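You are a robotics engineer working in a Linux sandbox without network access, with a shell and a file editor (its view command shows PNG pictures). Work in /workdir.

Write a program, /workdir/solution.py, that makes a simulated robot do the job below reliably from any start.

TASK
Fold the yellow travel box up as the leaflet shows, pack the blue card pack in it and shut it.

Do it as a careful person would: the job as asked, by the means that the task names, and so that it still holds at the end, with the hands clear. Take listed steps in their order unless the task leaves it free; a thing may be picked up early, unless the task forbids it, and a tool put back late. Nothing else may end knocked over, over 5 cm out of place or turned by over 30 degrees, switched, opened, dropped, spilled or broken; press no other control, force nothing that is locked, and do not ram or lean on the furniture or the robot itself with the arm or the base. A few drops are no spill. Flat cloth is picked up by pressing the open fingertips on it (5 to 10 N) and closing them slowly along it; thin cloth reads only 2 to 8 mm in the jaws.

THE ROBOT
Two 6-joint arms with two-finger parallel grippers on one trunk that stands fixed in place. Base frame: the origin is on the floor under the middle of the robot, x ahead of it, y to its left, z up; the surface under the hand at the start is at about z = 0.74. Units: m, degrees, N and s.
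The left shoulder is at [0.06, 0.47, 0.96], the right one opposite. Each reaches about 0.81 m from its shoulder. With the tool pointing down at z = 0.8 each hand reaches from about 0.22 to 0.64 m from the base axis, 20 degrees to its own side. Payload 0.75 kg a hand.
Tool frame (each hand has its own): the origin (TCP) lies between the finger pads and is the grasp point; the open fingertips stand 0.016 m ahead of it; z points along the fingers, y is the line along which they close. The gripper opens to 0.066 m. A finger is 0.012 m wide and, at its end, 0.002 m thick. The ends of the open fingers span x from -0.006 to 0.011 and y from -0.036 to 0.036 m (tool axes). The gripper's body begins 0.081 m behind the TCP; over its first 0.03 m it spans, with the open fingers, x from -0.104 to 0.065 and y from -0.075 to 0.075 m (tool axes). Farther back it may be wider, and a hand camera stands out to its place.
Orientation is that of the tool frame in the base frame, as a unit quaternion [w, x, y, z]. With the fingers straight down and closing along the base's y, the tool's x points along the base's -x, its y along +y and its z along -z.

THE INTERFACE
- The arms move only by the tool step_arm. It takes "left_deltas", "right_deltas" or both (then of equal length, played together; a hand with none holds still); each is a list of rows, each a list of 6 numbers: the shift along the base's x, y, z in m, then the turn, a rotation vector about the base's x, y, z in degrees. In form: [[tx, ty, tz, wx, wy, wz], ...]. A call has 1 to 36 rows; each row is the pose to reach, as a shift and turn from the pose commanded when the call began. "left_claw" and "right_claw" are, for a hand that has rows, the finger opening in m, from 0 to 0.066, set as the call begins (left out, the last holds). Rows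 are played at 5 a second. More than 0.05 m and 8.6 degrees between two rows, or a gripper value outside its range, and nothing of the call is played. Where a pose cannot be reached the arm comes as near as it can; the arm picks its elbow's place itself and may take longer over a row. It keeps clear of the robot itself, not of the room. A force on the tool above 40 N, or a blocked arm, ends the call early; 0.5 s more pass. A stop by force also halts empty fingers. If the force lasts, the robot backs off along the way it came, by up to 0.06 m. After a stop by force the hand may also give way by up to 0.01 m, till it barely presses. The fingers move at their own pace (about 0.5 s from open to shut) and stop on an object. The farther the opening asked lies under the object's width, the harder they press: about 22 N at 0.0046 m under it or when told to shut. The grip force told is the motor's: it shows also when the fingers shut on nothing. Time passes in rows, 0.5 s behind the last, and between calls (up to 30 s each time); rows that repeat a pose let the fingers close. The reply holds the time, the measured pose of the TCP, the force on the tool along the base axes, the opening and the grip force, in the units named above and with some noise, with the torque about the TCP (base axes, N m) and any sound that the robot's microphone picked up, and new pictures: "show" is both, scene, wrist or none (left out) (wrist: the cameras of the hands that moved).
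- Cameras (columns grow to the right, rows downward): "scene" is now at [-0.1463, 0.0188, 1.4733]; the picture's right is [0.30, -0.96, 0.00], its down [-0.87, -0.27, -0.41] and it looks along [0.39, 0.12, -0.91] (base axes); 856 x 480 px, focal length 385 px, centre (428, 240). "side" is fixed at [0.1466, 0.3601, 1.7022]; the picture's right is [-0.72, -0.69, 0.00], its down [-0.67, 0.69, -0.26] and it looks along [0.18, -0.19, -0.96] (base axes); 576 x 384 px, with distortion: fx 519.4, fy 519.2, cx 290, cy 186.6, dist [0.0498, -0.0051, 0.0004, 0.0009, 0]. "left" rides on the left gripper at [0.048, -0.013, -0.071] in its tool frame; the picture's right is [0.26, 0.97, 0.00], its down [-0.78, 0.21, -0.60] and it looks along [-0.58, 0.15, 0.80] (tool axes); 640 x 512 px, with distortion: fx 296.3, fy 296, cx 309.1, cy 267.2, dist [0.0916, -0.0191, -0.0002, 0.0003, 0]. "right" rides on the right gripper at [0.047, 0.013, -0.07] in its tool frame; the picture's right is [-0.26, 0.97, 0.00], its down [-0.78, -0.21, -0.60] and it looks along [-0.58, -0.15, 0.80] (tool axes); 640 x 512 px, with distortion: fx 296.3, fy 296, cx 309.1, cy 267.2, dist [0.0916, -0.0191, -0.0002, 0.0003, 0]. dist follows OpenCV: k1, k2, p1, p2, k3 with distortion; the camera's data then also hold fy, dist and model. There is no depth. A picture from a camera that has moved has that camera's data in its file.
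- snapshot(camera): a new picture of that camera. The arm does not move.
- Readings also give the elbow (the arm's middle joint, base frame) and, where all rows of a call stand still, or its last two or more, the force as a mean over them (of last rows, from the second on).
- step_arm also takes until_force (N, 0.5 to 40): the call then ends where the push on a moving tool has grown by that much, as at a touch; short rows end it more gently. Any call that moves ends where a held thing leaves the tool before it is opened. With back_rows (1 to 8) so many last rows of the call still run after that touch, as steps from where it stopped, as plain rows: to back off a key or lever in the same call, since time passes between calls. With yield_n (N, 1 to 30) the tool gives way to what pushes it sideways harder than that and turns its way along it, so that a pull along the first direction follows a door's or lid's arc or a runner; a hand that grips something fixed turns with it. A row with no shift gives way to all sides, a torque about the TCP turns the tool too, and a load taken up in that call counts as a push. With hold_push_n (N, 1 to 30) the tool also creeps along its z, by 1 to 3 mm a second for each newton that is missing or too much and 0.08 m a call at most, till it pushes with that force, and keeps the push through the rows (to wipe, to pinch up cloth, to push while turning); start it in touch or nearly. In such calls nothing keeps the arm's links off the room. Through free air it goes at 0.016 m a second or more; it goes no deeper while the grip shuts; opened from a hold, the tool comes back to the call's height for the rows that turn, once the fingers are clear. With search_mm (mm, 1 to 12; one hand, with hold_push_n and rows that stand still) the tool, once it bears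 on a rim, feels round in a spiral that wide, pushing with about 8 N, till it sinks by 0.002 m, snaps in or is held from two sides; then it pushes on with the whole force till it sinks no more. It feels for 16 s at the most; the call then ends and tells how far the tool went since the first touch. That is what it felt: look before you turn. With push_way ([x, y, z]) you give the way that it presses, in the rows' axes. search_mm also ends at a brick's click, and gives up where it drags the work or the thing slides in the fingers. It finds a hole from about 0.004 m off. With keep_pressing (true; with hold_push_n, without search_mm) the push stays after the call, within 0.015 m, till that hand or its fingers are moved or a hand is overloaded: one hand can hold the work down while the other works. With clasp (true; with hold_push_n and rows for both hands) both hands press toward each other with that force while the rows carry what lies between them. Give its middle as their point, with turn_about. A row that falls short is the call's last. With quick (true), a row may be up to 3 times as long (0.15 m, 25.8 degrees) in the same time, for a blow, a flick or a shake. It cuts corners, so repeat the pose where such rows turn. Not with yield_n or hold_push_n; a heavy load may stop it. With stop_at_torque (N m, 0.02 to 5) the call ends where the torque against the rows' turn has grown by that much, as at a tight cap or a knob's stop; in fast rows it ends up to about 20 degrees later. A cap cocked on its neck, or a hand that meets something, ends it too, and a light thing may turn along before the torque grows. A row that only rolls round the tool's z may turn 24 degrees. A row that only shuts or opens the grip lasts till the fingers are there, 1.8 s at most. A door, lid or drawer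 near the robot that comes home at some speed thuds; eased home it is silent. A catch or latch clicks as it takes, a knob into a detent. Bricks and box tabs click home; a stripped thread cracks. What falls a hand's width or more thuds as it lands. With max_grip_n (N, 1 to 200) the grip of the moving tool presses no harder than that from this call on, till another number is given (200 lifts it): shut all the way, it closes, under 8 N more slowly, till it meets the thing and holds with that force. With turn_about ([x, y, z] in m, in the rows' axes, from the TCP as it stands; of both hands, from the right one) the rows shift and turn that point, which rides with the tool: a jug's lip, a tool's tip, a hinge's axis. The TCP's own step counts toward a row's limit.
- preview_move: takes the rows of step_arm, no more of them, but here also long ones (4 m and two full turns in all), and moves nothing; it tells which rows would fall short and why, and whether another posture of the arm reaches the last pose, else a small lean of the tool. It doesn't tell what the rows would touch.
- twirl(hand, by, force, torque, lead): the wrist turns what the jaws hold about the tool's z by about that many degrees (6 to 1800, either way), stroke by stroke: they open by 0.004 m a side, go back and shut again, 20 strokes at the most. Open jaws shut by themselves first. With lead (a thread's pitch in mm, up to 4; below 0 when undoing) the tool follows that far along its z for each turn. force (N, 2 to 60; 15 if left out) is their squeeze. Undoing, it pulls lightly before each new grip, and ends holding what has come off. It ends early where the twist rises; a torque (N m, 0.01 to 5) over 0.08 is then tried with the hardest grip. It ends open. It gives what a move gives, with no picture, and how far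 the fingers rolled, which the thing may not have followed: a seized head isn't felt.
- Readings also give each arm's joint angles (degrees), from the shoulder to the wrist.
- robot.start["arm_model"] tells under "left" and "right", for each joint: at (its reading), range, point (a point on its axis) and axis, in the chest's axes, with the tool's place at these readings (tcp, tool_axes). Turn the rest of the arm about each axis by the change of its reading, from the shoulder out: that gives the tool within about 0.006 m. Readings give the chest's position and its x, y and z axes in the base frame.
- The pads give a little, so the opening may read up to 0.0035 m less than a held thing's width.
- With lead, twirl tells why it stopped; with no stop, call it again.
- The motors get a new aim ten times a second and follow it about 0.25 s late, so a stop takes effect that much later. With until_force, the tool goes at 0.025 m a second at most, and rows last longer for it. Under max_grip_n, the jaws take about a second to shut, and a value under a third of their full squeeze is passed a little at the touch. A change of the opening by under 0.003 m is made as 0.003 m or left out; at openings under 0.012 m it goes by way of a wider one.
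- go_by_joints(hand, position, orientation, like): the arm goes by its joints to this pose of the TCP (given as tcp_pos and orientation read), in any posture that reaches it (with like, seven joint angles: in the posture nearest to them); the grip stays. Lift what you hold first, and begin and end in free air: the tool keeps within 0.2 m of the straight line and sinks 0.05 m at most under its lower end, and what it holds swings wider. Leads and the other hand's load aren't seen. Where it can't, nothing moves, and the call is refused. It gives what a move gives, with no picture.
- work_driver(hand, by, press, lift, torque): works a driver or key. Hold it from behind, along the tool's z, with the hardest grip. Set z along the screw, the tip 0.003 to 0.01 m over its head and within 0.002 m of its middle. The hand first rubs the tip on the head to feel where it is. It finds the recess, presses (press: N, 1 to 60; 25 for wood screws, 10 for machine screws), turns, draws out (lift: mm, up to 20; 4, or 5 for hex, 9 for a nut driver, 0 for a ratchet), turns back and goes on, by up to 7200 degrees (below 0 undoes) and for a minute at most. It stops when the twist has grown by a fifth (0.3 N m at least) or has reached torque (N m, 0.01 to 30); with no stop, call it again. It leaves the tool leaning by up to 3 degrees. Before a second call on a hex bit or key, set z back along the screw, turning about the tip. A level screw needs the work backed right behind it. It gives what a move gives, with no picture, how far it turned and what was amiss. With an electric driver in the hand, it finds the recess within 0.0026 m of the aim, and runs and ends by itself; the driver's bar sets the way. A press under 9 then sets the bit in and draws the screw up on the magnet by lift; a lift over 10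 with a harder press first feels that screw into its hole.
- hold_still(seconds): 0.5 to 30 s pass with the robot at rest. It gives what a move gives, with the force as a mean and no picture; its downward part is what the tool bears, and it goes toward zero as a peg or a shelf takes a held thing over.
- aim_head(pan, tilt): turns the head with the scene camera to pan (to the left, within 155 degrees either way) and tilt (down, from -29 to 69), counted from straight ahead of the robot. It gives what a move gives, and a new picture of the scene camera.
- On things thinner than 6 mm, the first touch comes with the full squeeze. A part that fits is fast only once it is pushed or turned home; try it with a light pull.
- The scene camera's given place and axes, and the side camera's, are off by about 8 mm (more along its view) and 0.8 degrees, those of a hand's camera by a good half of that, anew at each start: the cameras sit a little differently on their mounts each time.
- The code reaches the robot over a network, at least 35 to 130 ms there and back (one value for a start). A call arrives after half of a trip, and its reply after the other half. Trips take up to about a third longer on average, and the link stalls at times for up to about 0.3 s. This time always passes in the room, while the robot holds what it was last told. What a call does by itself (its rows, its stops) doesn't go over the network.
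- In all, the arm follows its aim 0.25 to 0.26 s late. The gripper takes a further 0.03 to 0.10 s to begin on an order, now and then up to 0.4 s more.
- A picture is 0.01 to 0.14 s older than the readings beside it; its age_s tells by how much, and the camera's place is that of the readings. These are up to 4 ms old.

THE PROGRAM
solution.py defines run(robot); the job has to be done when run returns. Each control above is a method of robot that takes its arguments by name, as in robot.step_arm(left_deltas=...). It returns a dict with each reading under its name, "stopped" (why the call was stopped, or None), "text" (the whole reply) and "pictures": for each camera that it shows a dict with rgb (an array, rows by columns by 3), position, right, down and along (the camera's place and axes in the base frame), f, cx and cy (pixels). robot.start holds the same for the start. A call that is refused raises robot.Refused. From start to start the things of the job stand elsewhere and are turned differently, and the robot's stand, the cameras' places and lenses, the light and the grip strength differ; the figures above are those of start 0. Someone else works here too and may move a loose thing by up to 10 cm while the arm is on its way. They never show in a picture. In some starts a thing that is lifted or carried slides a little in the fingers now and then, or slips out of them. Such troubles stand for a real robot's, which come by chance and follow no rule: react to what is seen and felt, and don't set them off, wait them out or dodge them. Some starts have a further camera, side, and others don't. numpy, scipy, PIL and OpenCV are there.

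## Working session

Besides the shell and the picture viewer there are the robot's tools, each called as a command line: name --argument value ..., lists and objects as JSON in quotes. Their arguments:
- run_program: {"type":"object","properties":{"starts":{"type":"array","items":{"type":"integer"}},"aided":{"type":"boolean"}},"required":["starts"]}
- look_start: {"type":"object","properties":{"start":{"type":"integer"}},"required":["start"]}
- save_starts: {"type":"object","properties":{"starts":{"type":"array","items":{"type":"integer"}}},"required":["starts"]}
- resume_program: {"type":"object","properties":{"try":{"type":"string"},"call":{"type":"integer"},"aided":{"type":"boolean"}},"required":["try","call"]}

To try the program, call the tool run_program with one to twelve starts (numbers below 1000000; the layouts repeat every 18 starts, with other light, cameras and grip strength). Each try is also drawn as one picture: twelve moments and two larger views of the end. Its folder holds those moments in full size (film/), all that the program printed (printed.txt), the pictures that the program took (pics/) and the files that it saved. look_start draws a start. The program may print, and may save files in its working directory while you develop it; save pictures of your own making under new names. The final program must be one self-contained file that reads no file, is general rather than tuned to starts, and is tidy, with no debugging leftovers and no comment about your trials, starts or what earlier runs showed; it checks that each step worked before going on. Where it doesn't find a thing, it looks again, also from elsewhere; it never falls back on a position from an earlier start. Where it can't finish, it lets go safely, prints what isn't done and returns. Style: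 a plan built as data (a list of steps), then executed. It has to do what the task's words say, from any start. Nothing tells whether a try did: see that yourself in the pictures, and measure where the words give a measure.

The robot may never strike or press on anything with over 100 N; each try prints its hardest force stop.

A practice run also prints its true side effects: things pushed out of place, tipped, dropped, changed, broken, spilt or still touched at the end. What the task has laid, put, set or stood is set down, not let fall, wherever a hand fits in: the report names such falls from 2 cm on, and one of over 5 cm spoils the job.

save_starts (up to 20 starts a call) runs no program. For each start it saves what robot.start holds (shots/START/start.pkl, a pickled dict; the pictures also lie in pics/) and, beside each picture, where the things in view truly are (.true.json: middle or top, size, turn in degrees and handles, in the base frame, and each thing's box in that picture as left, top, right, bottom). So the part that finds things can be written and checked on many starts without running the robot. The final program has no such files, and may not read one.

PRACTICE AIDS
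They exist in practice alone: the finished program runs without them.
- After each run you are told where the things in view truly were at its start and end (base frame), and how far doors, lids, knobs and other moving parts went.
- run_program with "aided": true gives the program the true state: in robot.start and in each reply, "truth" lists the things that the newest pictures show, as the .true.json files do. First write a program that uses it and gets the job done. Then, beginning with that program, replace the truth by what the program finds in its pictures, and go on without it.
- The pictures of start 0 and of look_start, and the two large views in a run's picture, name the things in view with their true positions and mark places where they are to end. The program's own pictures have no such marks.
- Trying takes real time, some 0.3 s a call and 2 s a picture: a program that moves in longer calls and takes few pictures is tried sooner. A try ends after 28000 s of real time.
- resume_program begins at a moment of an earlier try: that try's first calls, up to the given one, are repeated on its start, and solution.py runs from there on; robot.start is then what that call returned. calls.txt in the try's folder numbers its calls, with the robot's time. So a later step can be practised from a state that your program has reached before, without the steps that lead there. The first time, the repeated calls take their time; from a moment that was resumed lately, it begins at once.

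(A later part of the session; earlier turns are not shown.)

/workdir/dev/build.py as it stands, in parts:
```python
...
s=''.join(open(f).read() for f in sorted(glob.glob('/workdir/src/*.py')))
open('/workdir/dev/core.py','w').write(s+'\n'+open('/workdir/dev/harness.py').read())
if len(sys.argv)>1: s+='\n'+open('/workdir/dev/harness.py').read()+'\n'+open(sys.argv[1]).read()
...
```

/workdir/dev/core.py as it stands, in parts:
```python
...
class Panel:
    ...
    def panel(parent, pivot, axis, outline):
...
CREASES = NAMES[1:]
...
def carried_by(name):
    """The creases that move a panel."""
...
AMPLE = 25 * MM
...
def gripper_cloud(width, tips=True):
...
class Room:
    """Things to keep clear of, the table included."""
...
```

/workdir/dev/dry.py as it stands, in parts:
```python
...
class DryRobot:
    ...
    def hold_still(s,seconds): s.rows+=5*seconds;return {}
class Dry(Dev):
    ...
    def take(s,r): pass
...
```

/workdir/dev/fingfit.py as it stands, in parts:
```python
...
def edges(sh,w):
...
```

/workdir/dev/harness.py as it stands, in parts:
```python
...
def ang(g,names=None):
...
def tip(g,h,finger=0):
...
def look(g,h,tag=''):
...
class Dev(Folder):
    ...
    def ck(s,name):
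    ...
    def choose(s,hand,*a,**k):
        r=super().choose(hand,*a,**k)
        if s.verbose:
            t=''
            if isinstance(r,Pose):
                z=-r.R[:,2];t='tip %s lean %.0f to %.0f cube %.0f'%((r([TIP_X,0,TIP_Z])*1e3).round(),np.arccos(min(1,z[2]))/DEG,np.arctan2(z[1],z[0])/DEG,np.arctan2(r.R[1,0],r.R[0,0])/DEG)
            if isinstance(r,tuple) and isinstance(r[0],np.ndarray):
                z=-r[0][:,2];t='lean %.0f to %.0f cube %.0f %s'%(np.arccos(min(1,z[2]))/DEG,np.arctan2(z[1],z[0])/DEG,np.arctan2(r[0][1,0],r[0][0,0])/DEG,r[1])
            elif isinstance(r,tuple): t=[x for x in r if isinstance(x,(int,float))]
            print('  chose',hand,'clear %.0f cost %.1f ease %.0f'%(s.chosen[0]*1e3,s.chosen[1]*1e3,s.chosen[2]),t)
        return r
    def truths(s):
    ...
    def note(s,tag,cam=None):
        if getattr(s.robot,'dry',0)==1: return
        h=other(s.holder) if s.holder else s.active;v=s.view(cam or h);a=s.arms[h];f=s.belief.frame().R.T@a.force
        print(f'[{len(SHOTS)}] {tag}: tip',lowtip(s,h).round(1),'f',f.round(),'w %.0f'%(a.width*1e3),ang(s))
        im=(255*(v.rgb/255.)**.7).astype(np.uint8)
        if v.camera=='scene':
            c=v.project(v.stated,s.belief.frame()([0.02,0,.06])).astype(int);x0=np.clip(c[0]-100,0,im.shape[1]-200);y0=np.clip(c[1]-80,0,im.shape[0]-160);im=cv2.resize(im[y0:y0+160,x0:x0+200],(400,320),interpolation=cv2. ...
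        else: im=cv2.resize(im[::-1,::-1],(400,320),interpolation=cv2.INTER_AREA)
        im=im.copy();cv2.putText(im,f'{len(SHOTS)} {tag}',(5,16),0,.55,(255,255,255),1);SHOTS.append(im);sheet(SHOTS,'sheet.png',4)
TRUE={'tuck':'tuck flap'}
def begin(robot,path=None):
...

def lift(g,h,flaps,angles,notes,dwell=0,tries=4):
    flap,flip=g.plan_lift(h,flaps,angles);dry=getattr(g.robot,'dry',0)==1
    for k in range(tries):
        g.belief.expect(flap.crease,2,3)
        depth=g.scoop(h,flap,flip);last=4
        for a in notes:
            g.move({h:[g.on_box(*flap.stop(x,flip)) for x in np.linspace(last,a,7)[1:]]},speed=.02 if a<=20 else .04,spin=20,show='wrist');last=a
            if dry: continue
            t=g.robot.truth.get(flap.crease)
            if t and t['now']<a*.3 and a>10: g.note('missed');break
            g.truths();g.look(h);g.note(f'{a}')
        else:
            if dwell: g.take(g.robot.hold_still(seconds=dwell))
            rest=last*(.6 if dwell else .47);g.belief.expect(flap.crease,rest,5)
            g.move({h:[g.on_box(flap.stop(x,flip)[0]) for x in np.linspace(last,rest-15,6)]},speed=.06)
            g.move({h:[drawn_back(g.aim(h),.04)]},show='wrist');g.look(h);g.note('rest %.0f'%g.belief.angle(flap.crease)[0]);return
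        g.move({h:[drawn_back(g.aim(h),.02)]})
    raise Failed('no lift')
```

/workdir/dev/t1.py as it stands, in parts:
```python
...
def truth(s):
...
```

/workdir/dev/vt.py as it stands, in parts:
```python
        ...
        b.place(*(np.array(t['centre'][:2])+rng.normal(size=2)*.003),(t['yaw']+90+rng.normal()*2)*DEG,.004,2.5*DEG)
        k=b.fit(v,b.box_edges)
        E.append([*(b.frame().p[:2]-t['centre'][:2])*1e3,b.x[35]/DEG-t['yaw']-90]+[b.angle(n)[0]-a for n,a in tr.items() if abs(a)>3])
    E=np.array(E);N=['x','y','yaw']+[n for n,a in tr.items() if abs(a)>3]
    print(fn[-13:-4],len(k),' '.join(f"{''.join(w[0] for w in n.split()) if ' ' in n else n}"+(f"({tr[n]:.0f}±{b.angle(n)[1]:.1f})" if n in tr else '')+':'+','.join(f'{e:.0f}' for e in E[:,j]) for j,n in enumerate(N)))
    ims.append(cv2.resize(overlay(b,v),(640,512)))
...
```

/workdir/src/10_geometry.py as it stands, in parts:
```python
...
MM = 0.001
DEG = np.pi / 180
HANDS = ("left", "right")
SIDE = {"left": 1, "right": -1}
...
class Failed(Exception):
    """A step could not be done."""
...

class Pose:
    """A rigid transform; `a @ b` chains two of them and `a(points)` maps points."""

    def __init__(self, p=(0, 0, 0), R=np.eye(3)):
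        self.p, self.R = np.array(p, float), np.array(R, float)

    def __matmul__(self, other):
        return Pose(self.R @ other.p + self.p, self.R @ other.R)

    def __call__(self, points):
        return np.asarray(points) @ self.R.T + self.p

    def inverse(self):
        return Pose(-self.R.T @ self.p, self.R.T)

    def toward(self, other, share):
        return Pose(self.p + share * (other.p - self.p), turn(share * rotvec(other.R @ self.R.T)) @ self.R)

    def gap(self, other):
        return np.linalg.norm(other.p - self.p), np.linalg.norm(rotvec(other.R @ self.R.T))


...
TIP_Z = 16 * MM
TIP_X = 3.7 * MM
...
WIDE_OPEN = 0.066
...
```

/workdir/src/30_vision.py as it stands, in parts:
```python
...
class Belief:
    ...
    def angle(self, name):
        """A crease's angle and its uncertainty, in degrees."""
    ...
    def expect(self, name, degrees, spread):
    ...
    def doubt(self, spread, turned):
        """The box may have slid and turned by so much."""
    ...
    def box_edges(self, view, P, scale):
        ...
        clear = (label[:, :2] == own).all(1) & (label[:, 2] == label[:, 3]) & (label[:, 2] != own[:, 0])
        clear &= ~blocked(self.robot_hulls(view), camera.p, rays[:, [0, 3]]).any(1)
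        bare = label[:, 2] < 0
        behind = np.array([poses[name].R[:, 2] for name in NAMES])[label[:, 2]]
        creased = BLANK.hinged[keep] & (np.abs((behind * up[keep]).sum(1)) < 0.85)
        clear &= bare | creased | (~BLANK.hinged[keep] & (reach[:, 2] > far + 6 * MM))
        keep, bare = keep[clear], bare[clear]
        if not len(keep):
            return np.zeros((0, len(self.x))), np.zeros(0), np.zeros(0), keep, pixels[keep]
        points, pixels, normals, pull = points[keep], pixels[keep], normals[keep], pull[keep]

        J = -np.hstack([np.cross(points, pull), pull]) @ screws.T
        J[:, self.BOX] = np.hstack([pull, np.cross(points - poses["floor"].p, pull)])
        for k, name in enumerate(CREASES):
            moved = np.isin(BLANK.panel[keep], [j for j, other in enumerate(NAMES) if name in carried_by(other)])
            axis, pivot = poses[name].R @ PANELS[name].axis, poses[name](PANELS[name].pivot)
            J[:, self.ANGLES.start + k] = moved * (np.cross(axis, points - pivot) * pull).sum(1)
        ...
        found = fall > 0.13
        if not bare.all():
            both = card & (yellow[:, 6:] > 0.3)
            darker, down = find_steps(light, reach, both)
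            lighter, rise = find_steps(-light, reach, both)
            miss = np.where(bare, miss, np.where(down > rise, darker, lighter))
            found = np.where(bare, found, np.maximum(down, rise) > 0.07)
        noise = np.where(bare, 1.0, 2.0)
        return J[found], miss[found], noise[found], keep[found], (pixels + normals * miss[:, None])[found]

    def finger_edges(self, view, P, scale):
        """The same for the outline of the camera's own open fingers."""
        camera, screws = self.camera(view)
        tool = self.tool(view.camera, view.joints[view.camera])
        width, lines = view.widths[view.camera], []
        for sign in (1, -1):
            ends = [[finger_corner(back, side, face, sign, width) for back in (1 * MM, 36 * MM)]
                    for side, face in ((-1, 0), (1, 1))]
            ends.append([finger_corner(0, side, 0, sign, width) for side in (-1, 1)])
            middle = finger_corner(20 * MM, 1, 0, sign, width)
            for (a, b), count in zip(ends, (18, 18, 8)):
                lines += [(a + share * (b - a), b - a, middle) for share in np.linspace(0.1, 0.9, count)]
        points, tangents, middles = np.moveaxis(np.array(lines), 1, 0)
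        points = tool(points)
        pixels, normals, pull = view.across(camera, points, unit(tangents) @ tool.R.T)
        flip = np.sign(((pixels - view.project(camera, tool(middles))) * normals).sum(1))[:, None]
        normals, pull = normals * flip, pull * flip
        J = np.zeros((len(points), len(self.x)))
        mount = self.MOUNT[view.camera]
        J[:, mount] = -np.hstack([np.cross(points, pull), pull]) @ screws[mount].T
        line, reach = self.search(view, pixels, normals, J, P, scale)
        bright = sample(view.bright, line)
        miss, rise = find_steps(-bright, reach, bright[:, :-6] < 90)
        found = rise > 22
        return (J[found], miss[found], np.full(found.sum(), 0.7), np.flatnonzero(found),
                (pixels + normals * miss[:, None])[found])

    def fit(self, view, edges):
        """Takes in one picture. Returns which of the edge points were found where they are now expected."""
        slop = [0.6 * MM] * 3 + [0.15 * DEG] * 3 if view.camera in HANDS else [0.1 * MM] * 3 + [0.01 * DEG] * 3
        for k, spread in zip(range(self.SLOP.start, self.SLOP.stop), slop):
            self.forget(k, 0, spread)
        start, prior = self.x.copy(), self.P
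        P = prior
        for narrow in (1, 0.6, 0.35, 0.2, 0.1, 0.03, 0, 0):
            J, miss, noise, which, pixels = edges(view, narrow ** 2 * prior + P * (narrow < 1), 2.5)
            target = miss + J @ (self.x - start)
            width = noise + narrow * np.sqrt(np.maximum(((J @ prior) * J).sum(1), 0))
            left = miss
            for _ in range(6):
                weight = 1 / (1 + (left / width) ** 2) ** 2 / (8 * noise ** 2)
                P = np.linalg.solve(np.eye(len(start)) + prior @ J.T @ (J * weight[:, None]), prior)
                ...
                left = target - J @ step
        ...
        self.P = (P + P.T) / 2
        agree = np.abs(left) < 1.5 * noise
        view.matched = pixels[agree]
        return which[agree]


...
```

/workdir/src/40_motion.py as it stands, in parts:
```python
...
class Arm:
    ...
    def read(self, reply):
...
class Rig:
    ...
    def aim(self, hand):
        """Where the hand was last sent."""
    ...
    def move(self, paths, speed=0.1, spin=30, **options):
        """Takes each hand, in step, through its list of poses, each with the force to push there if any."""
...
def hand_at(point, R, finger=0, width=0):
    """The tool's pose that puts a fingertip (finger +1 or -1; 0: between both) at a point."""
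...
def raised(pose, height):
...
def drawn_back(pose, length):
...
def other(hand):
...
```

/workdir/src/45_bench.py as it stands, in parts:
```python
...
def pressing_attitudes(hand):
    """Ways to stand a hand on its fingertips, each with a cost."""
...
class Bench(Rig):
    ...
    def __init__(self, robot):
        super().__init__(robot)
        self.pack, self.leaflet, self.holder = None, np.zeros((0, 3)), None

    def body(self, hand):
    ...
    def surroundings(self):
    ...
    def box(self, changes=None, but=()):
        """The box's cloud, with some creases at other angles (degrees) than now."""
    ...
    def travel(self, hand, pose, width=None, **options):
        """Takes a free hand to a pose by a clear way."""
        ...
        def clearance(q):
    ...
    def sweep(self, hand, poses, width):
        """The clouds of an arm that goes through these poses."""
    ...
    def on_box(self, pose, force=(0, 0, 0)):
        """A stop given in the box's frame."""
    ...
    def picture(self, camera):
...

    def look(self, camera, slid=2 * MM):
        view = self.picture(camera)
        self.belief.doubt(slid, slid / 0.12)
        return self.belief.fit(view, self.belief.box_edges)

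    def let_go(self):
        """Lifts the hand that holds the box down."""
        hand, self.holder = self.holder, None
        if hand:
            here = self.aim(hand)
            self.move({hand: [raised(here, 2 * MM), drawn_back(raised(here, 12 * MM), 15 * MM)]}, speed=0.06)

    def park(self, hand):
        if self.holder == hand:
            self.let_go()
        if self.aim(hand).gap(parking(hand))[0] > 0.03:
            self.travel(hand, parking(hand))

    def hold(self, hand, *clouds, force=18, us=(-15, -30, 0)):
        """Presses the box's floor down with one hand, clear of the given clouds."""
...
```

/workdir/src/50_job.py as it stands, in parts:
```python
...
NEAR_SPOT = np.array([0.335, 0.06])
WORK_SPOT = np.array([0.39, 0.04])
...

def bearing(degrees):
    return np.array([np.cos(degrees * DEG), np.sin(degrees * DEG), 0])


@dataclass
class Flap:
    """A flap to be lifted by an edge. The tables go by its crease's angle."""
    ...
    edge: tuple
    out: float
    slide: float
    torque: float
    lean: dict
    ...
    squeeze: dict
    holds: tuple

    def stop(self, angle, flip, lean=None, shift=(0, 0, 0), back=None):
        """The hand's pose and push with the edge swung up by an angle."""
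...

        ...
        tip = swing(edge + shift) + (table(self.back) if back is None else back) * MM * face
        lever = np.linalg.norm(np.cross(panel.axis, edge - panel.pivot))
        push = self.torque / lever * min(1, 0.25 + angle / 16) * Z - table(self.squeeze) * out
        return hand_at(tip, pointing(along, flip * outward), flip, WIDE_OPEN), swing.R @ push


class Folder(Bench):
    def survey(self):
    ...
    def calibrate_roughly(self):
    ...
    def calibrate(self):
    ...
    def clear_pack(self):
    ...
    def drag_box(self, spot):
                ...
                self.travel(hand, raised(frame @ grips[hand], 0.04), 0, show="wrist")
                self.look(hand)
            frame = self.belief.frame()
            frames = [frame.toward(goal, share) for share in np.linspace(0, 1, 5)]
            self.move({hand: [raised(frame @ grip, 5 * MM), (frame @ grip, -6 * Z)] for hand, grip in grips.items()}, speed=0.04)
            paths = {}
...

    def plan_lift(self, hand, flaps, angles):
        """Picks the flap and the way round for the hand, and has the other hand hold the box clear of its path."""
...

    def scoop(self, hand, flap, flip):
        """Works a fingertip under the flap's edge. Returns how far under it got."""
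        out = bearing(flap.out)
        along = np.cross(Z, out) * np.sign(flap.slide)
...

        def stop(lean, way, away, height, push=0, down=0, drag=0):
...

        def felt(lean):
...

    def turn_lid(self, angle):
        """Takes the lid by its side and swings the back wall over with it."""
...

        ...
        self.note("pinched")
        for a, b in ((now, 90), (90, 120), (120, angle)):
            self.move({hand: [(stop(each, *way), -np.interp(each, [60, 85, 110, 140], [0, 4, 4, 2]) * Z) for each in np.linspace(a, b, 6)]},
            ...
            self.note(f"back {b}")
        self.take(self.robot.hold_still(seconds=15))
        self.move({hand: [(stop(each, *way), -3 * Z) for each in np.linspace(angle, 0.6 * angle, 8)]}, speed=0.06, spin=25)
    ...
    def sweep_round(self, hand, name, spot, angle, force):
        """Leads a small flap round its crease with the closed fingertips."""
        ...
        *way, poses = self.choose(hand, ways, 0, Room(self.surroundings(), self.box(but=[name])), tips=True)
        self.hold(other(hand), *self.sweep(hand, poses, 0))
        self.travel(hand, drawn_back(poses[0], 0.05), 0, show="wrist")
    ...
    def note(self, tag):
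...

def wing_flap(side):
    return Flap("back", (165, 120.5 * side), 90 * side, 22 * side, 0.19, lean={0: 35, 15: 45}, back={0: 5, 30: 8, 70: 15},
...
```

View /workdir/pics/t.png

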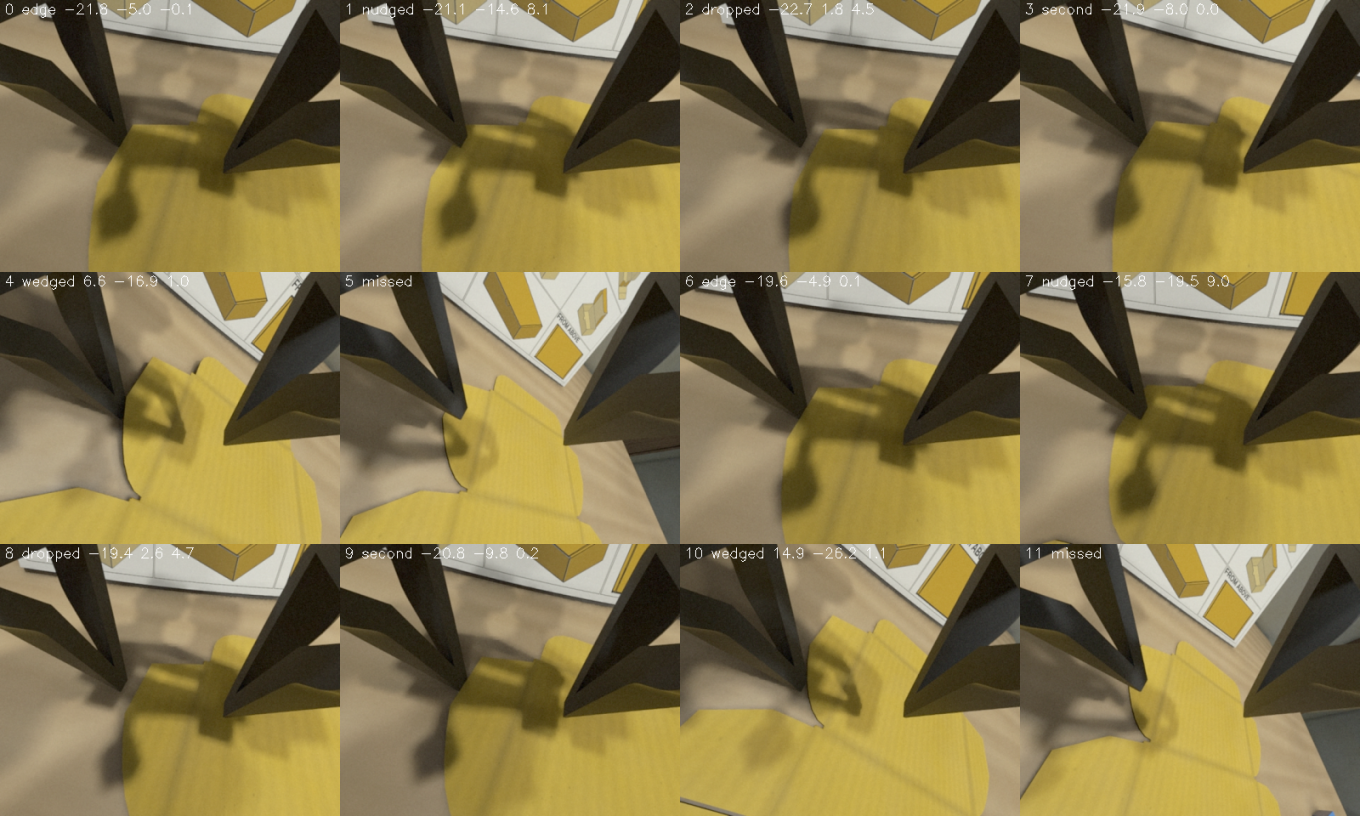

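```bash
cd /workdir; python3 - <<'EOF'
p='src/30_vision.py';s=open(p).read()
s=s.replace("            return np.zeros((0, len(self.x))), np.zeros(0), np.zeros(0), keep, pixels[keep]","            return np.zeros((0, len(self.x))), np.zeros(0), np.zeros(0), np.zeros(0, bool), pixels[keep]")
s=s.replace("        return J[found], miss[found], noise[found], keep[found], (pixels + normals * miss[:, None])[found]","        return J, miss, noise, found, pixels + normals * miss[:, None]")
s=s.replace('''        found = rise > 22
        return (J[found], miss[found], np.full(found.sum(), 0.7), np.flatnonzero(found),
                (pixels + normals * miss[:, None])[found])''','''        return J, miss, np.full(len(miss), 0.7), rise > 22, pixels + normals * miss[:, None]''')
s=s.replace('''Returns which of the edge points were found where they are now expected."""''','''Tells for each edge point in view whether it shows where it is now expected."""''')
s=s.replace("J, miss, noise, which, pixels = edges(","J, miss, noise, found, pixels = edges(")
s=s.replace("weight = 1 / (1 + (left / width) ** 2) ** 2 / (8 * noise ** 2)","weight = found / (1 + (left / width) ** 2) ** 2 / (8 * noise ** 2)")
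s=s.replace("        agree = np.abs(left) < 1.5 * noise\n","        agree = found & (np.abs(left) < 1.5 * noise)\n").replace("        return which[agree]","        return agree")
open(p,'w').write(s)

p='src/45_bench.py';s=open(p).read()
a=s.index('    def look(self');b=s.index('    def let_go')
s=s[:a]+'''    def look(self, camera, slid=2 * MM):
        """Fits the box to a picture, allowing for ever larger slides. Returns the share of its edges found."""
        view, belief = self.picture(camera), self.belief
        before, best = (belief.x, belief.P), (-1,)
        for spread in (slid, slid + 4 * MM, slid + 12 * MM):
            belief.x, belief.P = before[0].copy(), before[1].copy()
            belief.doubt(spread, spread / 0.12)
            agree = belief.fit(view, belief.box_edges)
            if agree.sum() > 1.15 * best[0] + 5 or best[0] < 0:
                best = (agree.sum(), agree.sum() / max(len(agree), 1), belief.x, belief.P)
            if best[1] > 0.8:
                break
        belief.x, belief.P = best[2:]
        self.seen = best[:2]
        return best[1]

'''+s[b:]
a=s.index('    def hold(self')
s=s[:a]+'''    def hold(self, hand, spots, push, *clouds, force=18):
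        """Presses the box down on one of some spots (mm), in line with a push (point, way) and clear of some clouds."""
        def lever(spot):
            return abs(np.cross(spot.p - np.array([*push[0], 0]) * MM, bearing(push[1]))[2])

        frame, ways = self.belief.frame(), []
        for (u, v), (cost, R) in product(spots, pressing_attitudes(hand)):
            spot = hand_at(np.array([u, v, 1]) * MM, R)
            stays = self.holder == hand and spot.gap(self.held) < (1e-6, 1e-3)
            ways.append((cost + 0.1 * lever(spot) - 5 * MM * stays, [frame @ spot], (spot, stays)))
        spot, stays = self.choose(hand, ways, 0, Room(self.surroundings(), self.box(), *clouds))
        if stays:
            return
        self.let_go()
        if Room(self.body(other(hand))).clearance((frame @ spot)(gripper_cloud(0))) < AMPLE:
            self.park(other(hand))
        self.travel(hand, frame @ drawn_back(spot, 30 * MM), 0, show="wrist")
        self.look(hand)
        self.move({hand: [self.on_box(drawn_back(spot, 5 * MM)), self.on_box(spot, -force * Z)]}, speed=0.04)
        self.holder, self.held = hand, spot
'''
s=s.replace("stays = self.holder == hand and spot.gap(self.held) < (1e-6, 1e-3)","stays = self.holder == hand and np.allclose(spot.p, self.held.p) and np.allclose(R, self.held.R)")
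s=s.replace("self.pack, self.leaflet, self.holder = None, np.zeros((0, 3)), None","self.pack, self.leaflet, self.holder, self.held = None, np.zeros((0, 3)), None, None")
open(p,'w').write(s)

p='src/10_geometry.py';s=open(p).read()
s=s.replace('''class Pose:''','''def bearing(degrees):
    return np.array([np.cos(degrees * DEG), np.sin(degrees * DEG), 0])


class Pose:''')
open(p,'w').write(s)

p='src/50_job.py';s=open(p).read()
a=s.index('def bearing');b=s.index('@dataclass\nclass Flap')
s=s[:a]+'''def grid(us, vs):
    return list(product(us, vs))


'''+s[b:]
s=s.replace("    holds: tuple\n","")
s=s.replace('''        lever = np.linalg.norm(np.cross(panel.axis, edge - panel.pivot))
''','''        tip[2] = max(tip[2], -1 * MM)
        lever = np.linalg.norm(np.cross(panel.axis, edge - panel.pivot))
''')
a=s.index('    def plan_lift');b=s.index('    def scoop')
s=s[:a]+'''    def plan_lift(self, hand, flap, angles, holds, leans=()):
        """Picks the way round for the hand, and has the other hand hold the box clear of its path."""
        frame, ways = self.belief.frame(), []
        for flip in (1, -1):
            stops = [flap.stop(0, flip, lean) for lean in leans] + [flap.stop(angle, flip) for angle in angles]
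            poses = [frame @ pose for pose, _ in stops]
            ways.append((0.2 * (poses[0].R[:, 0] @ (frame(np.mean(holds, 0) @ [X, Y] * MM) - poses[0].p) < 0) * 0.02, poses, (flip, poses)))
        moving = [name for name in CREASES if flap.crease in carried_by(name)]
        flip, poses = self.choose(hand, ways, WIDE_OPEN, Room(self.surroundings(), self.box(but=moving)))
        self.hold(other(hand), holds, (flap.edge, flap.out if leans else flap.way), *self.sweep(hand, poses, WIDE_OPEN),
                  *[self.box({flap.crease: angle}) for angle in angles])
        return flip

    def swing_up(self, hand, flap, flip, first, last, dwell):
        """Swings a flap up from one angle to another, holds it there a while and lets it spring back."""
        for a, b in zip((first, 30, 90), (30, 90, last)):
            if a < min(b, last):
                self.move({hand: [self.on_box(*flap.stop(each, flip)) for each in np.linspace(max(a, first), min(b, last), 7)]}, speed=0.03, spin=20)
                self.note(f"{flap.crease} {min(b, last)}")
        self.take(self.robot.hold_still(seconds=dwell))
        self.belief.expect(flap.crease, 0.5 * last, 4 + 0.05 * last)
        self.move({hand: [self.on_box(flap.stop(each, flip)[0]) for each in np.linspace(last, max(5, 0.5 * last - 12), 6)]}, speed=0.06)
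        self.move({hand: [drawn_back(self.aim(hand), 0.04)]}, show="wrist")
        self.look(hand)
        self.note("rest %.0f" % self.belief.angle(flap.crease)[0])

    def raise_flap(self, hand, flap, angle, holds, dwell):
        """Reaches under a flap that already stands off the table, and swings it up."""
        first = max(4, self.belief.angle(flap.crease)[0] - 10)
        flip = self.plan_lift(hand, flap, np.linspace(first, angle, 6), holds)
        outside = flap.stop(first, flip, shift=16 * MM * bearing(flap.out))[0]
        self.travel(hand, self.belief.frame() @ raised(outside, 20 * MM), WIDE_OPEN, show="wrist")
        self.look(hand)
        self.move({hand: [self.on_box(outside), self.on_box(flap.stop(first, flip)[0])]}, speed=0.04)
        self.swing_up(hand, flap, flip, first, angle, dwell)

'''+s[b:]
s=s.replace('''    def scoop(self, hand, flap, flip):
        """Works a fingertip under the flap's edge. Returns how far under it got."""
''','''    def scoop(self, hand, flap, holds):
        """Works a fingertip under the edge of a flat flap and bends it up a little."""
        flip = self.plan_lift(hand, flap, (0, 15, 30), holds, leans=[4])
''')
s=s.replace('''        self.look(hand)
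        self.note("wedged %.1f %.1f %.1f" % felt(lean))
        return -felt(lean)[1]
''','''        self.belief.expect(flap.crease, 4, 4)
        self.look(hand)
        self.note("wedged %.1f %.1f %.1f" % felt(lean))
        self.swing_up(hand, flap, flip, 8, 30, 2)
''')
s=s.replace("    out: float\n","    out: float\n    way: float\n")
s=s.replace("self.hold(other(hand), *self.sweep(hand, poses, 0))","self.hold(other(hand), grid((-30, -15, 0), -side * np.array([0, 25, 45, 65])), ((0, 90 * side), 0), *self.sweep(hand, poses, 0))")
a=s.index('def wing_flap')
s=s[:a]+'''WING = Flap("left wing", (165, 120.5), 90, 90, 22, 0.08, lean={0: 35}, back={0: 5, 15: 8}, squeeze={10: 3, 30: 1.5})
BACK = Flap("back", (165, 120.5), 90, 0, 22, 0.19, lean={0: 40, 15: 45}, back={0: 12, 30: 15, 70: 18}, squeeze={15: 1.5, 60: 0})
FRONT = Flap("front", (-102, 40), 180, 180, 22, 0.19, lean={0: 28, 40: 25, 90: 10, 130: 5}, back={0: 5, 15: 7, 80: 11},
             squeeze={5: 3, 25: 1.5, 50: 0})


def side_flap(hand):
    side = SIDE[hand]
    return Flap(hand + " outer", (-10, 187.5 * side), 90 * side, 90, 20 * side, 0.12, lean={0: 30, 30: 30, 85: 5},
                back={0: 6, 35: 9, 80: 14}, squeeze={10: 3, 30: 2, 60: 0})
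'''
open(p,'w').write(s)
p='dev/harness.py';s=open(p).read()
s=s[:s.index('def lift(')]
s=s.replace("            elif isinstance(r,tuple): t=","""            elif isinstance(r,tuple) and isinstance(r[0],Pose):
                r0=r[0];z=-r0.R[:,2];t='tip %s lean %.0f to %.0f cube %.0f %s'%((r0([TIP_X,0,TIP_Z])*1e3).round(),np.arccos(min(1,z[2]))/DEG,np.arctan2(z[1],z[0])/DEG,np.arctan2(r0.R[1,0],r0.R[0,0])/DEG,'stays'*r[1])
            elif isinstance(r,tuple): t=""")
s=s.replace("'w %.0f'%(a.width*1e3),ang(s))","'w %.0f'%(a.width*1e3),ang(s),'| bel %.0f %.0f %.0f seen %d %.2f'%(*s.belief.frame().p[:2]*1e3,s.belief.x[35]/DEG,*getattr(s,'seen',(0,0))))")
s+='''
def true_angle(g,n):
    if getattr(g.robot,'dry',0)==1: return g.belief.angle(n)[0]
    t=g.robot.truth.get(TRUE.get(n,n));return t['now'] if t else g.belief.angle(n)[0]
def until(g,n,least,f,tries=4):
    for k in range(tries):
        f()
        a=true_angle(g,n)
        if a>=least: return
        if getattr(g.robot,'dry',0)!=1: g.truths()
    raise Failed(n+' not up')
'''
open(p,'w').write(s)
EOF
sed -i 's/k=b.fit(v,b.box_edges)/k=b.fit(v,b.box_edges)/; s/print(fn\[-13:-4\],len(k)/print(fn[-13:-4],"%d\/%d"%(k.sum(),len(k))/' dev/vt.py
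cat > dev/f5.py <<'EOF'
def run(robot):
    g=begin(robot,'026_start10/ck_placed.pkl');dry=getattr(robot,'dry',0)==1;h='left'
    if dry: g.survey();g.calibrate_roughly();g.clear_pack();g.drag_box(NEAR_SPOT);g.calibrate()
    until(g,'left wing',7,lambda:g.scoop(h,WING,grid((135,155,175),(20,0,-25,-50))));g.ck('wing')
    until(g,'back',25,lambda:g.raise_flap(h,BACK,80,grid((-15,0,15,30),(0,-20,-40)),3));g.ck('back1')
    g.turn_lid(112,3);g.note('back %.0f'%g.belief.angle('back')[0]);g.ck('back2')
    g.drag_box(WORK_SPOT);print(g.belief.frame().p);g.ck('moved')
    until(g,'front',8,lambda:g.scoop(h,FRONT,grid((-35,-15,5,25),(40,20,0,-20,-40))));g.ck('front1')
    g.raise_flap(h,FRONT,147,grid((5,20,35),(0,-25,-45,-65)),15);g.ck('front')
    g.turn_lid(150,15);g.note('back %.0f'%g.belief.angle('back')[0]);g.ck('back')
    if not dry: return
    for h in HANDS:
        for wall,s in (('front',-1),('back',1)):
            g.sweep_round(h,f'{h} {wall} ear',(s*74,SIDE[h]*123),135,1.2)
EOF
python3 - <<'EOF'
p='/workdir/src/50_job.py';s=open(p).read()
s=s.replace("def turn_lid(self, angle):","def turn_lid(self, angle, dwell):").replace("self.take(self.robot.hold_still(seconds=15))","self.take(self.robot.hold_still(seconds=dwell))")
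s=s.replace("for a, b in ((now, 90), (90, 120), (120, angle)):","for a, b in ((now, 90), (90, angle)):")
open(p,'w').write(s)
EOF
python3 dev/build.py dev/f5.py; time python3 dev/dry.py dev/f5.py 10 5
```

```text
== layout 10
  chose left clear 25 cost 0.0 ease 50 tip [428. 218. 891.] lean 10 to 100 cube 160
  chose right clear 25 cost 2.0 ease 32 tip [428.  18. 891.] lean 30 to -100 cube -163
  chose left clear 25 cost 0.0 ease 23 tip [  0. 150.   1.] lean 0 to -180 cube 135
  chose right clear 25 cost 2.4 ease 13 tip [   0. -150.    1.] lean 30 to -160 cube -132
  chose left clear 25 cost 0.0 ease 18 [1]
  chose right clear 25 cost 3.6 ease 15 tip [155. -50.   1.] lean 30 to -125 cube -137 
  chose left clear 22 cost 0.0 ease 24 [1]
  chose right clear 25 cost 14.2 ease 18 tip [-15.   0.   1.] lean 15 to -125 cube -45 
  chose left clear 25 cost 0.0 ease 11 [1, 30]
  chose left clear 18 cost 4.1 ease 19 tip [  0. 150.   1.] lean 45 to 90 cube 90
  chose right clear 25 cost 1.6 ease 23 tip [   0. -150.    1.] lean 15 to -90 cube -90
[0.39 0.04 0.74]
  chose left clear 25 cost 4.0 ease 29 [-1]
  chose right clear 14 cost 12.9 ease 20 tip [-15. -40.   1.] lean 45 to -90 cube -90 
  chose left clear 25 cost 4.0 ease 26 [-1]
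  chose right clear 6 cost 17.2 ease 23 tip [ 20. -65.   1.] lean 45 to -90 cube 35 
  chose left clear 13 cost 0.0 ease 15 [1, 30]
  chose left clear 14 cost 1.0 ease 17 lean 15 to 90 cube 44 0
  chose right clear 22 cost 18.4 ease 26 tip [-15. -65.   1.] lean 15 to -125 cube -1 
  chose left clear 8 cost 2.1 ease 11 lean 50 to 60 cube 140 0.35
  chose right clear 21 cost 11.9 ease 16 tip [-15.   0.   1.] lean 15 to -125 cube -1 
  chose right clear 18 cost 1.0 ease 22 lean 15 to -90 cube -0 0
  chose left clear 15 cost 16.6 ease 19 tip [-15.  45.   1.] lean 15 to 160 cube -91 
  chose right clear 12 cost 2.1 ease 4 lean 50 to -60 cube -140 0.35
  chose left clear 21 cost 14.4 ease 22 tip [-15.  25.   1.] lean 15 to 125 cube 1 
   calls 131 robot time 423 cpu 28
== layout 5
  chose left clear 25 cost 0.0 ease 40 tip [282. 222. 891.] lean 10 to 100 cube 160
  chose right clear 25 cost 1.0 ease 34 tip [282.  72. 891.] lean 20 to -100 cube -162
  chose left clear 25 cost 1.2 ease 20 tip [  0. 150.   1.] lean 15 to 55 cube 135
  chose right clear 25 cost 4.0 ease 15 tip [140. -95.   1.] lean 0 to -180 cube -135
  chose left clear 25 cost 0.0 ease 26 [1]
  chose right clear 25 cost 3.1 ease 16 tip [155. -25.   1.] lean 30 to -90 cube -139 
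  chose left clear 22 cost 0.0 ease 27 [1]
  chose right clear 10 cost 14.9 ease 19 tip [-15.   0.   1.] lean 15 to -55 cube 1 
  chose left clear 25 cost 2.0 ease 19 [1, 40]
  chose left clear 17 cost 3.6 ease 31 tip [  0. 150.   1.] lean 45 to 90 cube 145
  chose right clear 21 cost 4.2 ease 27 tip [   0. -150.    1.] lean 30 to -55 cube 44
[0.38 0.04 0.74]
  chose left clear 16 cost 4.0 ease 30 [-1]
  chose right clear 14 cost 12.9 ease 19 tip [-15. -40.   1.] lean 45 to -90 cube -90 
   WARN call 71 plate left 11
  chose left clear 17 cost 4.0 ease 27 [-1]
  chose right clear 6 cost 17.2 ease 23 tip [ 20. -65.   1.] lean 45 to -90 cube 35 
   WARN call 76 plate left 7
   WARN call 77 plate left 4
  chose left clear 13 cost 0.0 ease 13 [1, 30]
  chose left clear 14 cost 1.0 ease 16 lean 15 to 90 cube 44 0
  chose right clear 22 cost 18.4 ease 26 tip [-15. -65.   1.] lean 15 to -125 cube -1 
   FAILED the left hand has no room to work ['run', 'sweep_round', 'choose', 'choose']
   calls 101 robot time 318 cpu 20
real	0m48.404s
user	0m47.805s
sys	0m0.150s
```

```bash
cd /workdir && ls && wc -l src/*.py dev/*.py && cat dev/f5.py
```

```text
dev
geo.py
pics
runs
shots
solution.py
src
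start0
   176 src/10_geometry.py
   109 src/20_box.py
   295 src/30_vision.py
    65 src/35_things.py
    55 src/38_room.py
   173 src/40_motion.py
   169 src/45_bench.py
   281 src/50_job.py
     6 dev/build.py
  1487 dev/core.py
    57 dev/dry.py
    14 dev/e1.py
    25 dev/e2.py
    30 dev/e3.py
    17 dev/e4.py
    16 dev/e5.py
    21 dev/e6.py
    25 dev/e7.py
    16 dev/e8.py
    31 dev/errfit.py
    12 dev/f1.py
    18 dev/f2.py
    19 dev/f3.py
    26 dev/f4.py
    14 dev/f5.py
    60 dev/fingfit.py
    75 dev/flatfit.py
    26 dev/fric.py
    14 dev/fric2.py
    22 dev/fv.py
   163 dev/harness.py
    46 dev/kin.py
    40 dev/lib0.py
    21 dev/ortho.py
    21 dev/playfit.py
    16 dev/plot.py
    19 dev/stiff.py
    16 dev/t1.py
    22 dev/t2.py
    12 dev/t3.py
    11 dev/t4.py
    24 dev/t5.py
    15 dev/t6.py
     6 dev/t7.py
    21 dev/vt.py
  3807 total
def run(robot):
    g=begin(robot,'026_start10/ck_placed.pkl');dry=getattr(robot,'dry',0)==1;h='left'
    if dry: g.survey();g.calibrate_roughly();g.clear_pack();g.drag_box(NEAR_SPOT);g.calibrate()
    until(g,'left wing',7,lambda:g.scoop(h,WING,grid((135,155,175),(20,0,-25,-50))));g.ck('wing')
    until(g,'back',25,lambda:g.raise_flap(h,BACK,80,grid((-15,0,15,30),(0,-20,-40)),3));g.ck('back1')
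    g.turn_lid(112,3);g.note('back %.0f'%g.belief.angle('back')[0]);g.ck('back2')
    g.drag_box(WORK_SPOT);print(g.belief.frame().p);g.ck('moved')
    until(g,'front',8,lambda:g.scoop(h,FRONT,grid((-35,-15,5,25),(40,20,0,-20,-40))));g.ck('front1')
    g.raise_flap(h,FRONT,147,grid((5,20,35),(0,-25,-45,-65)),15);g.ck('front')
    g.turn_lid(150,15);g.note('back %.0f'%g.belief.angle('back')[0]);g.ck('back')
    if not dry: return
    for h in HANDS:
        for wall,s in (('front',-1),('back',1)):
            g.sweep_round(h,f'{h} {wall} ear',(s*74,SIDE[h]*123),135,1.2)
```

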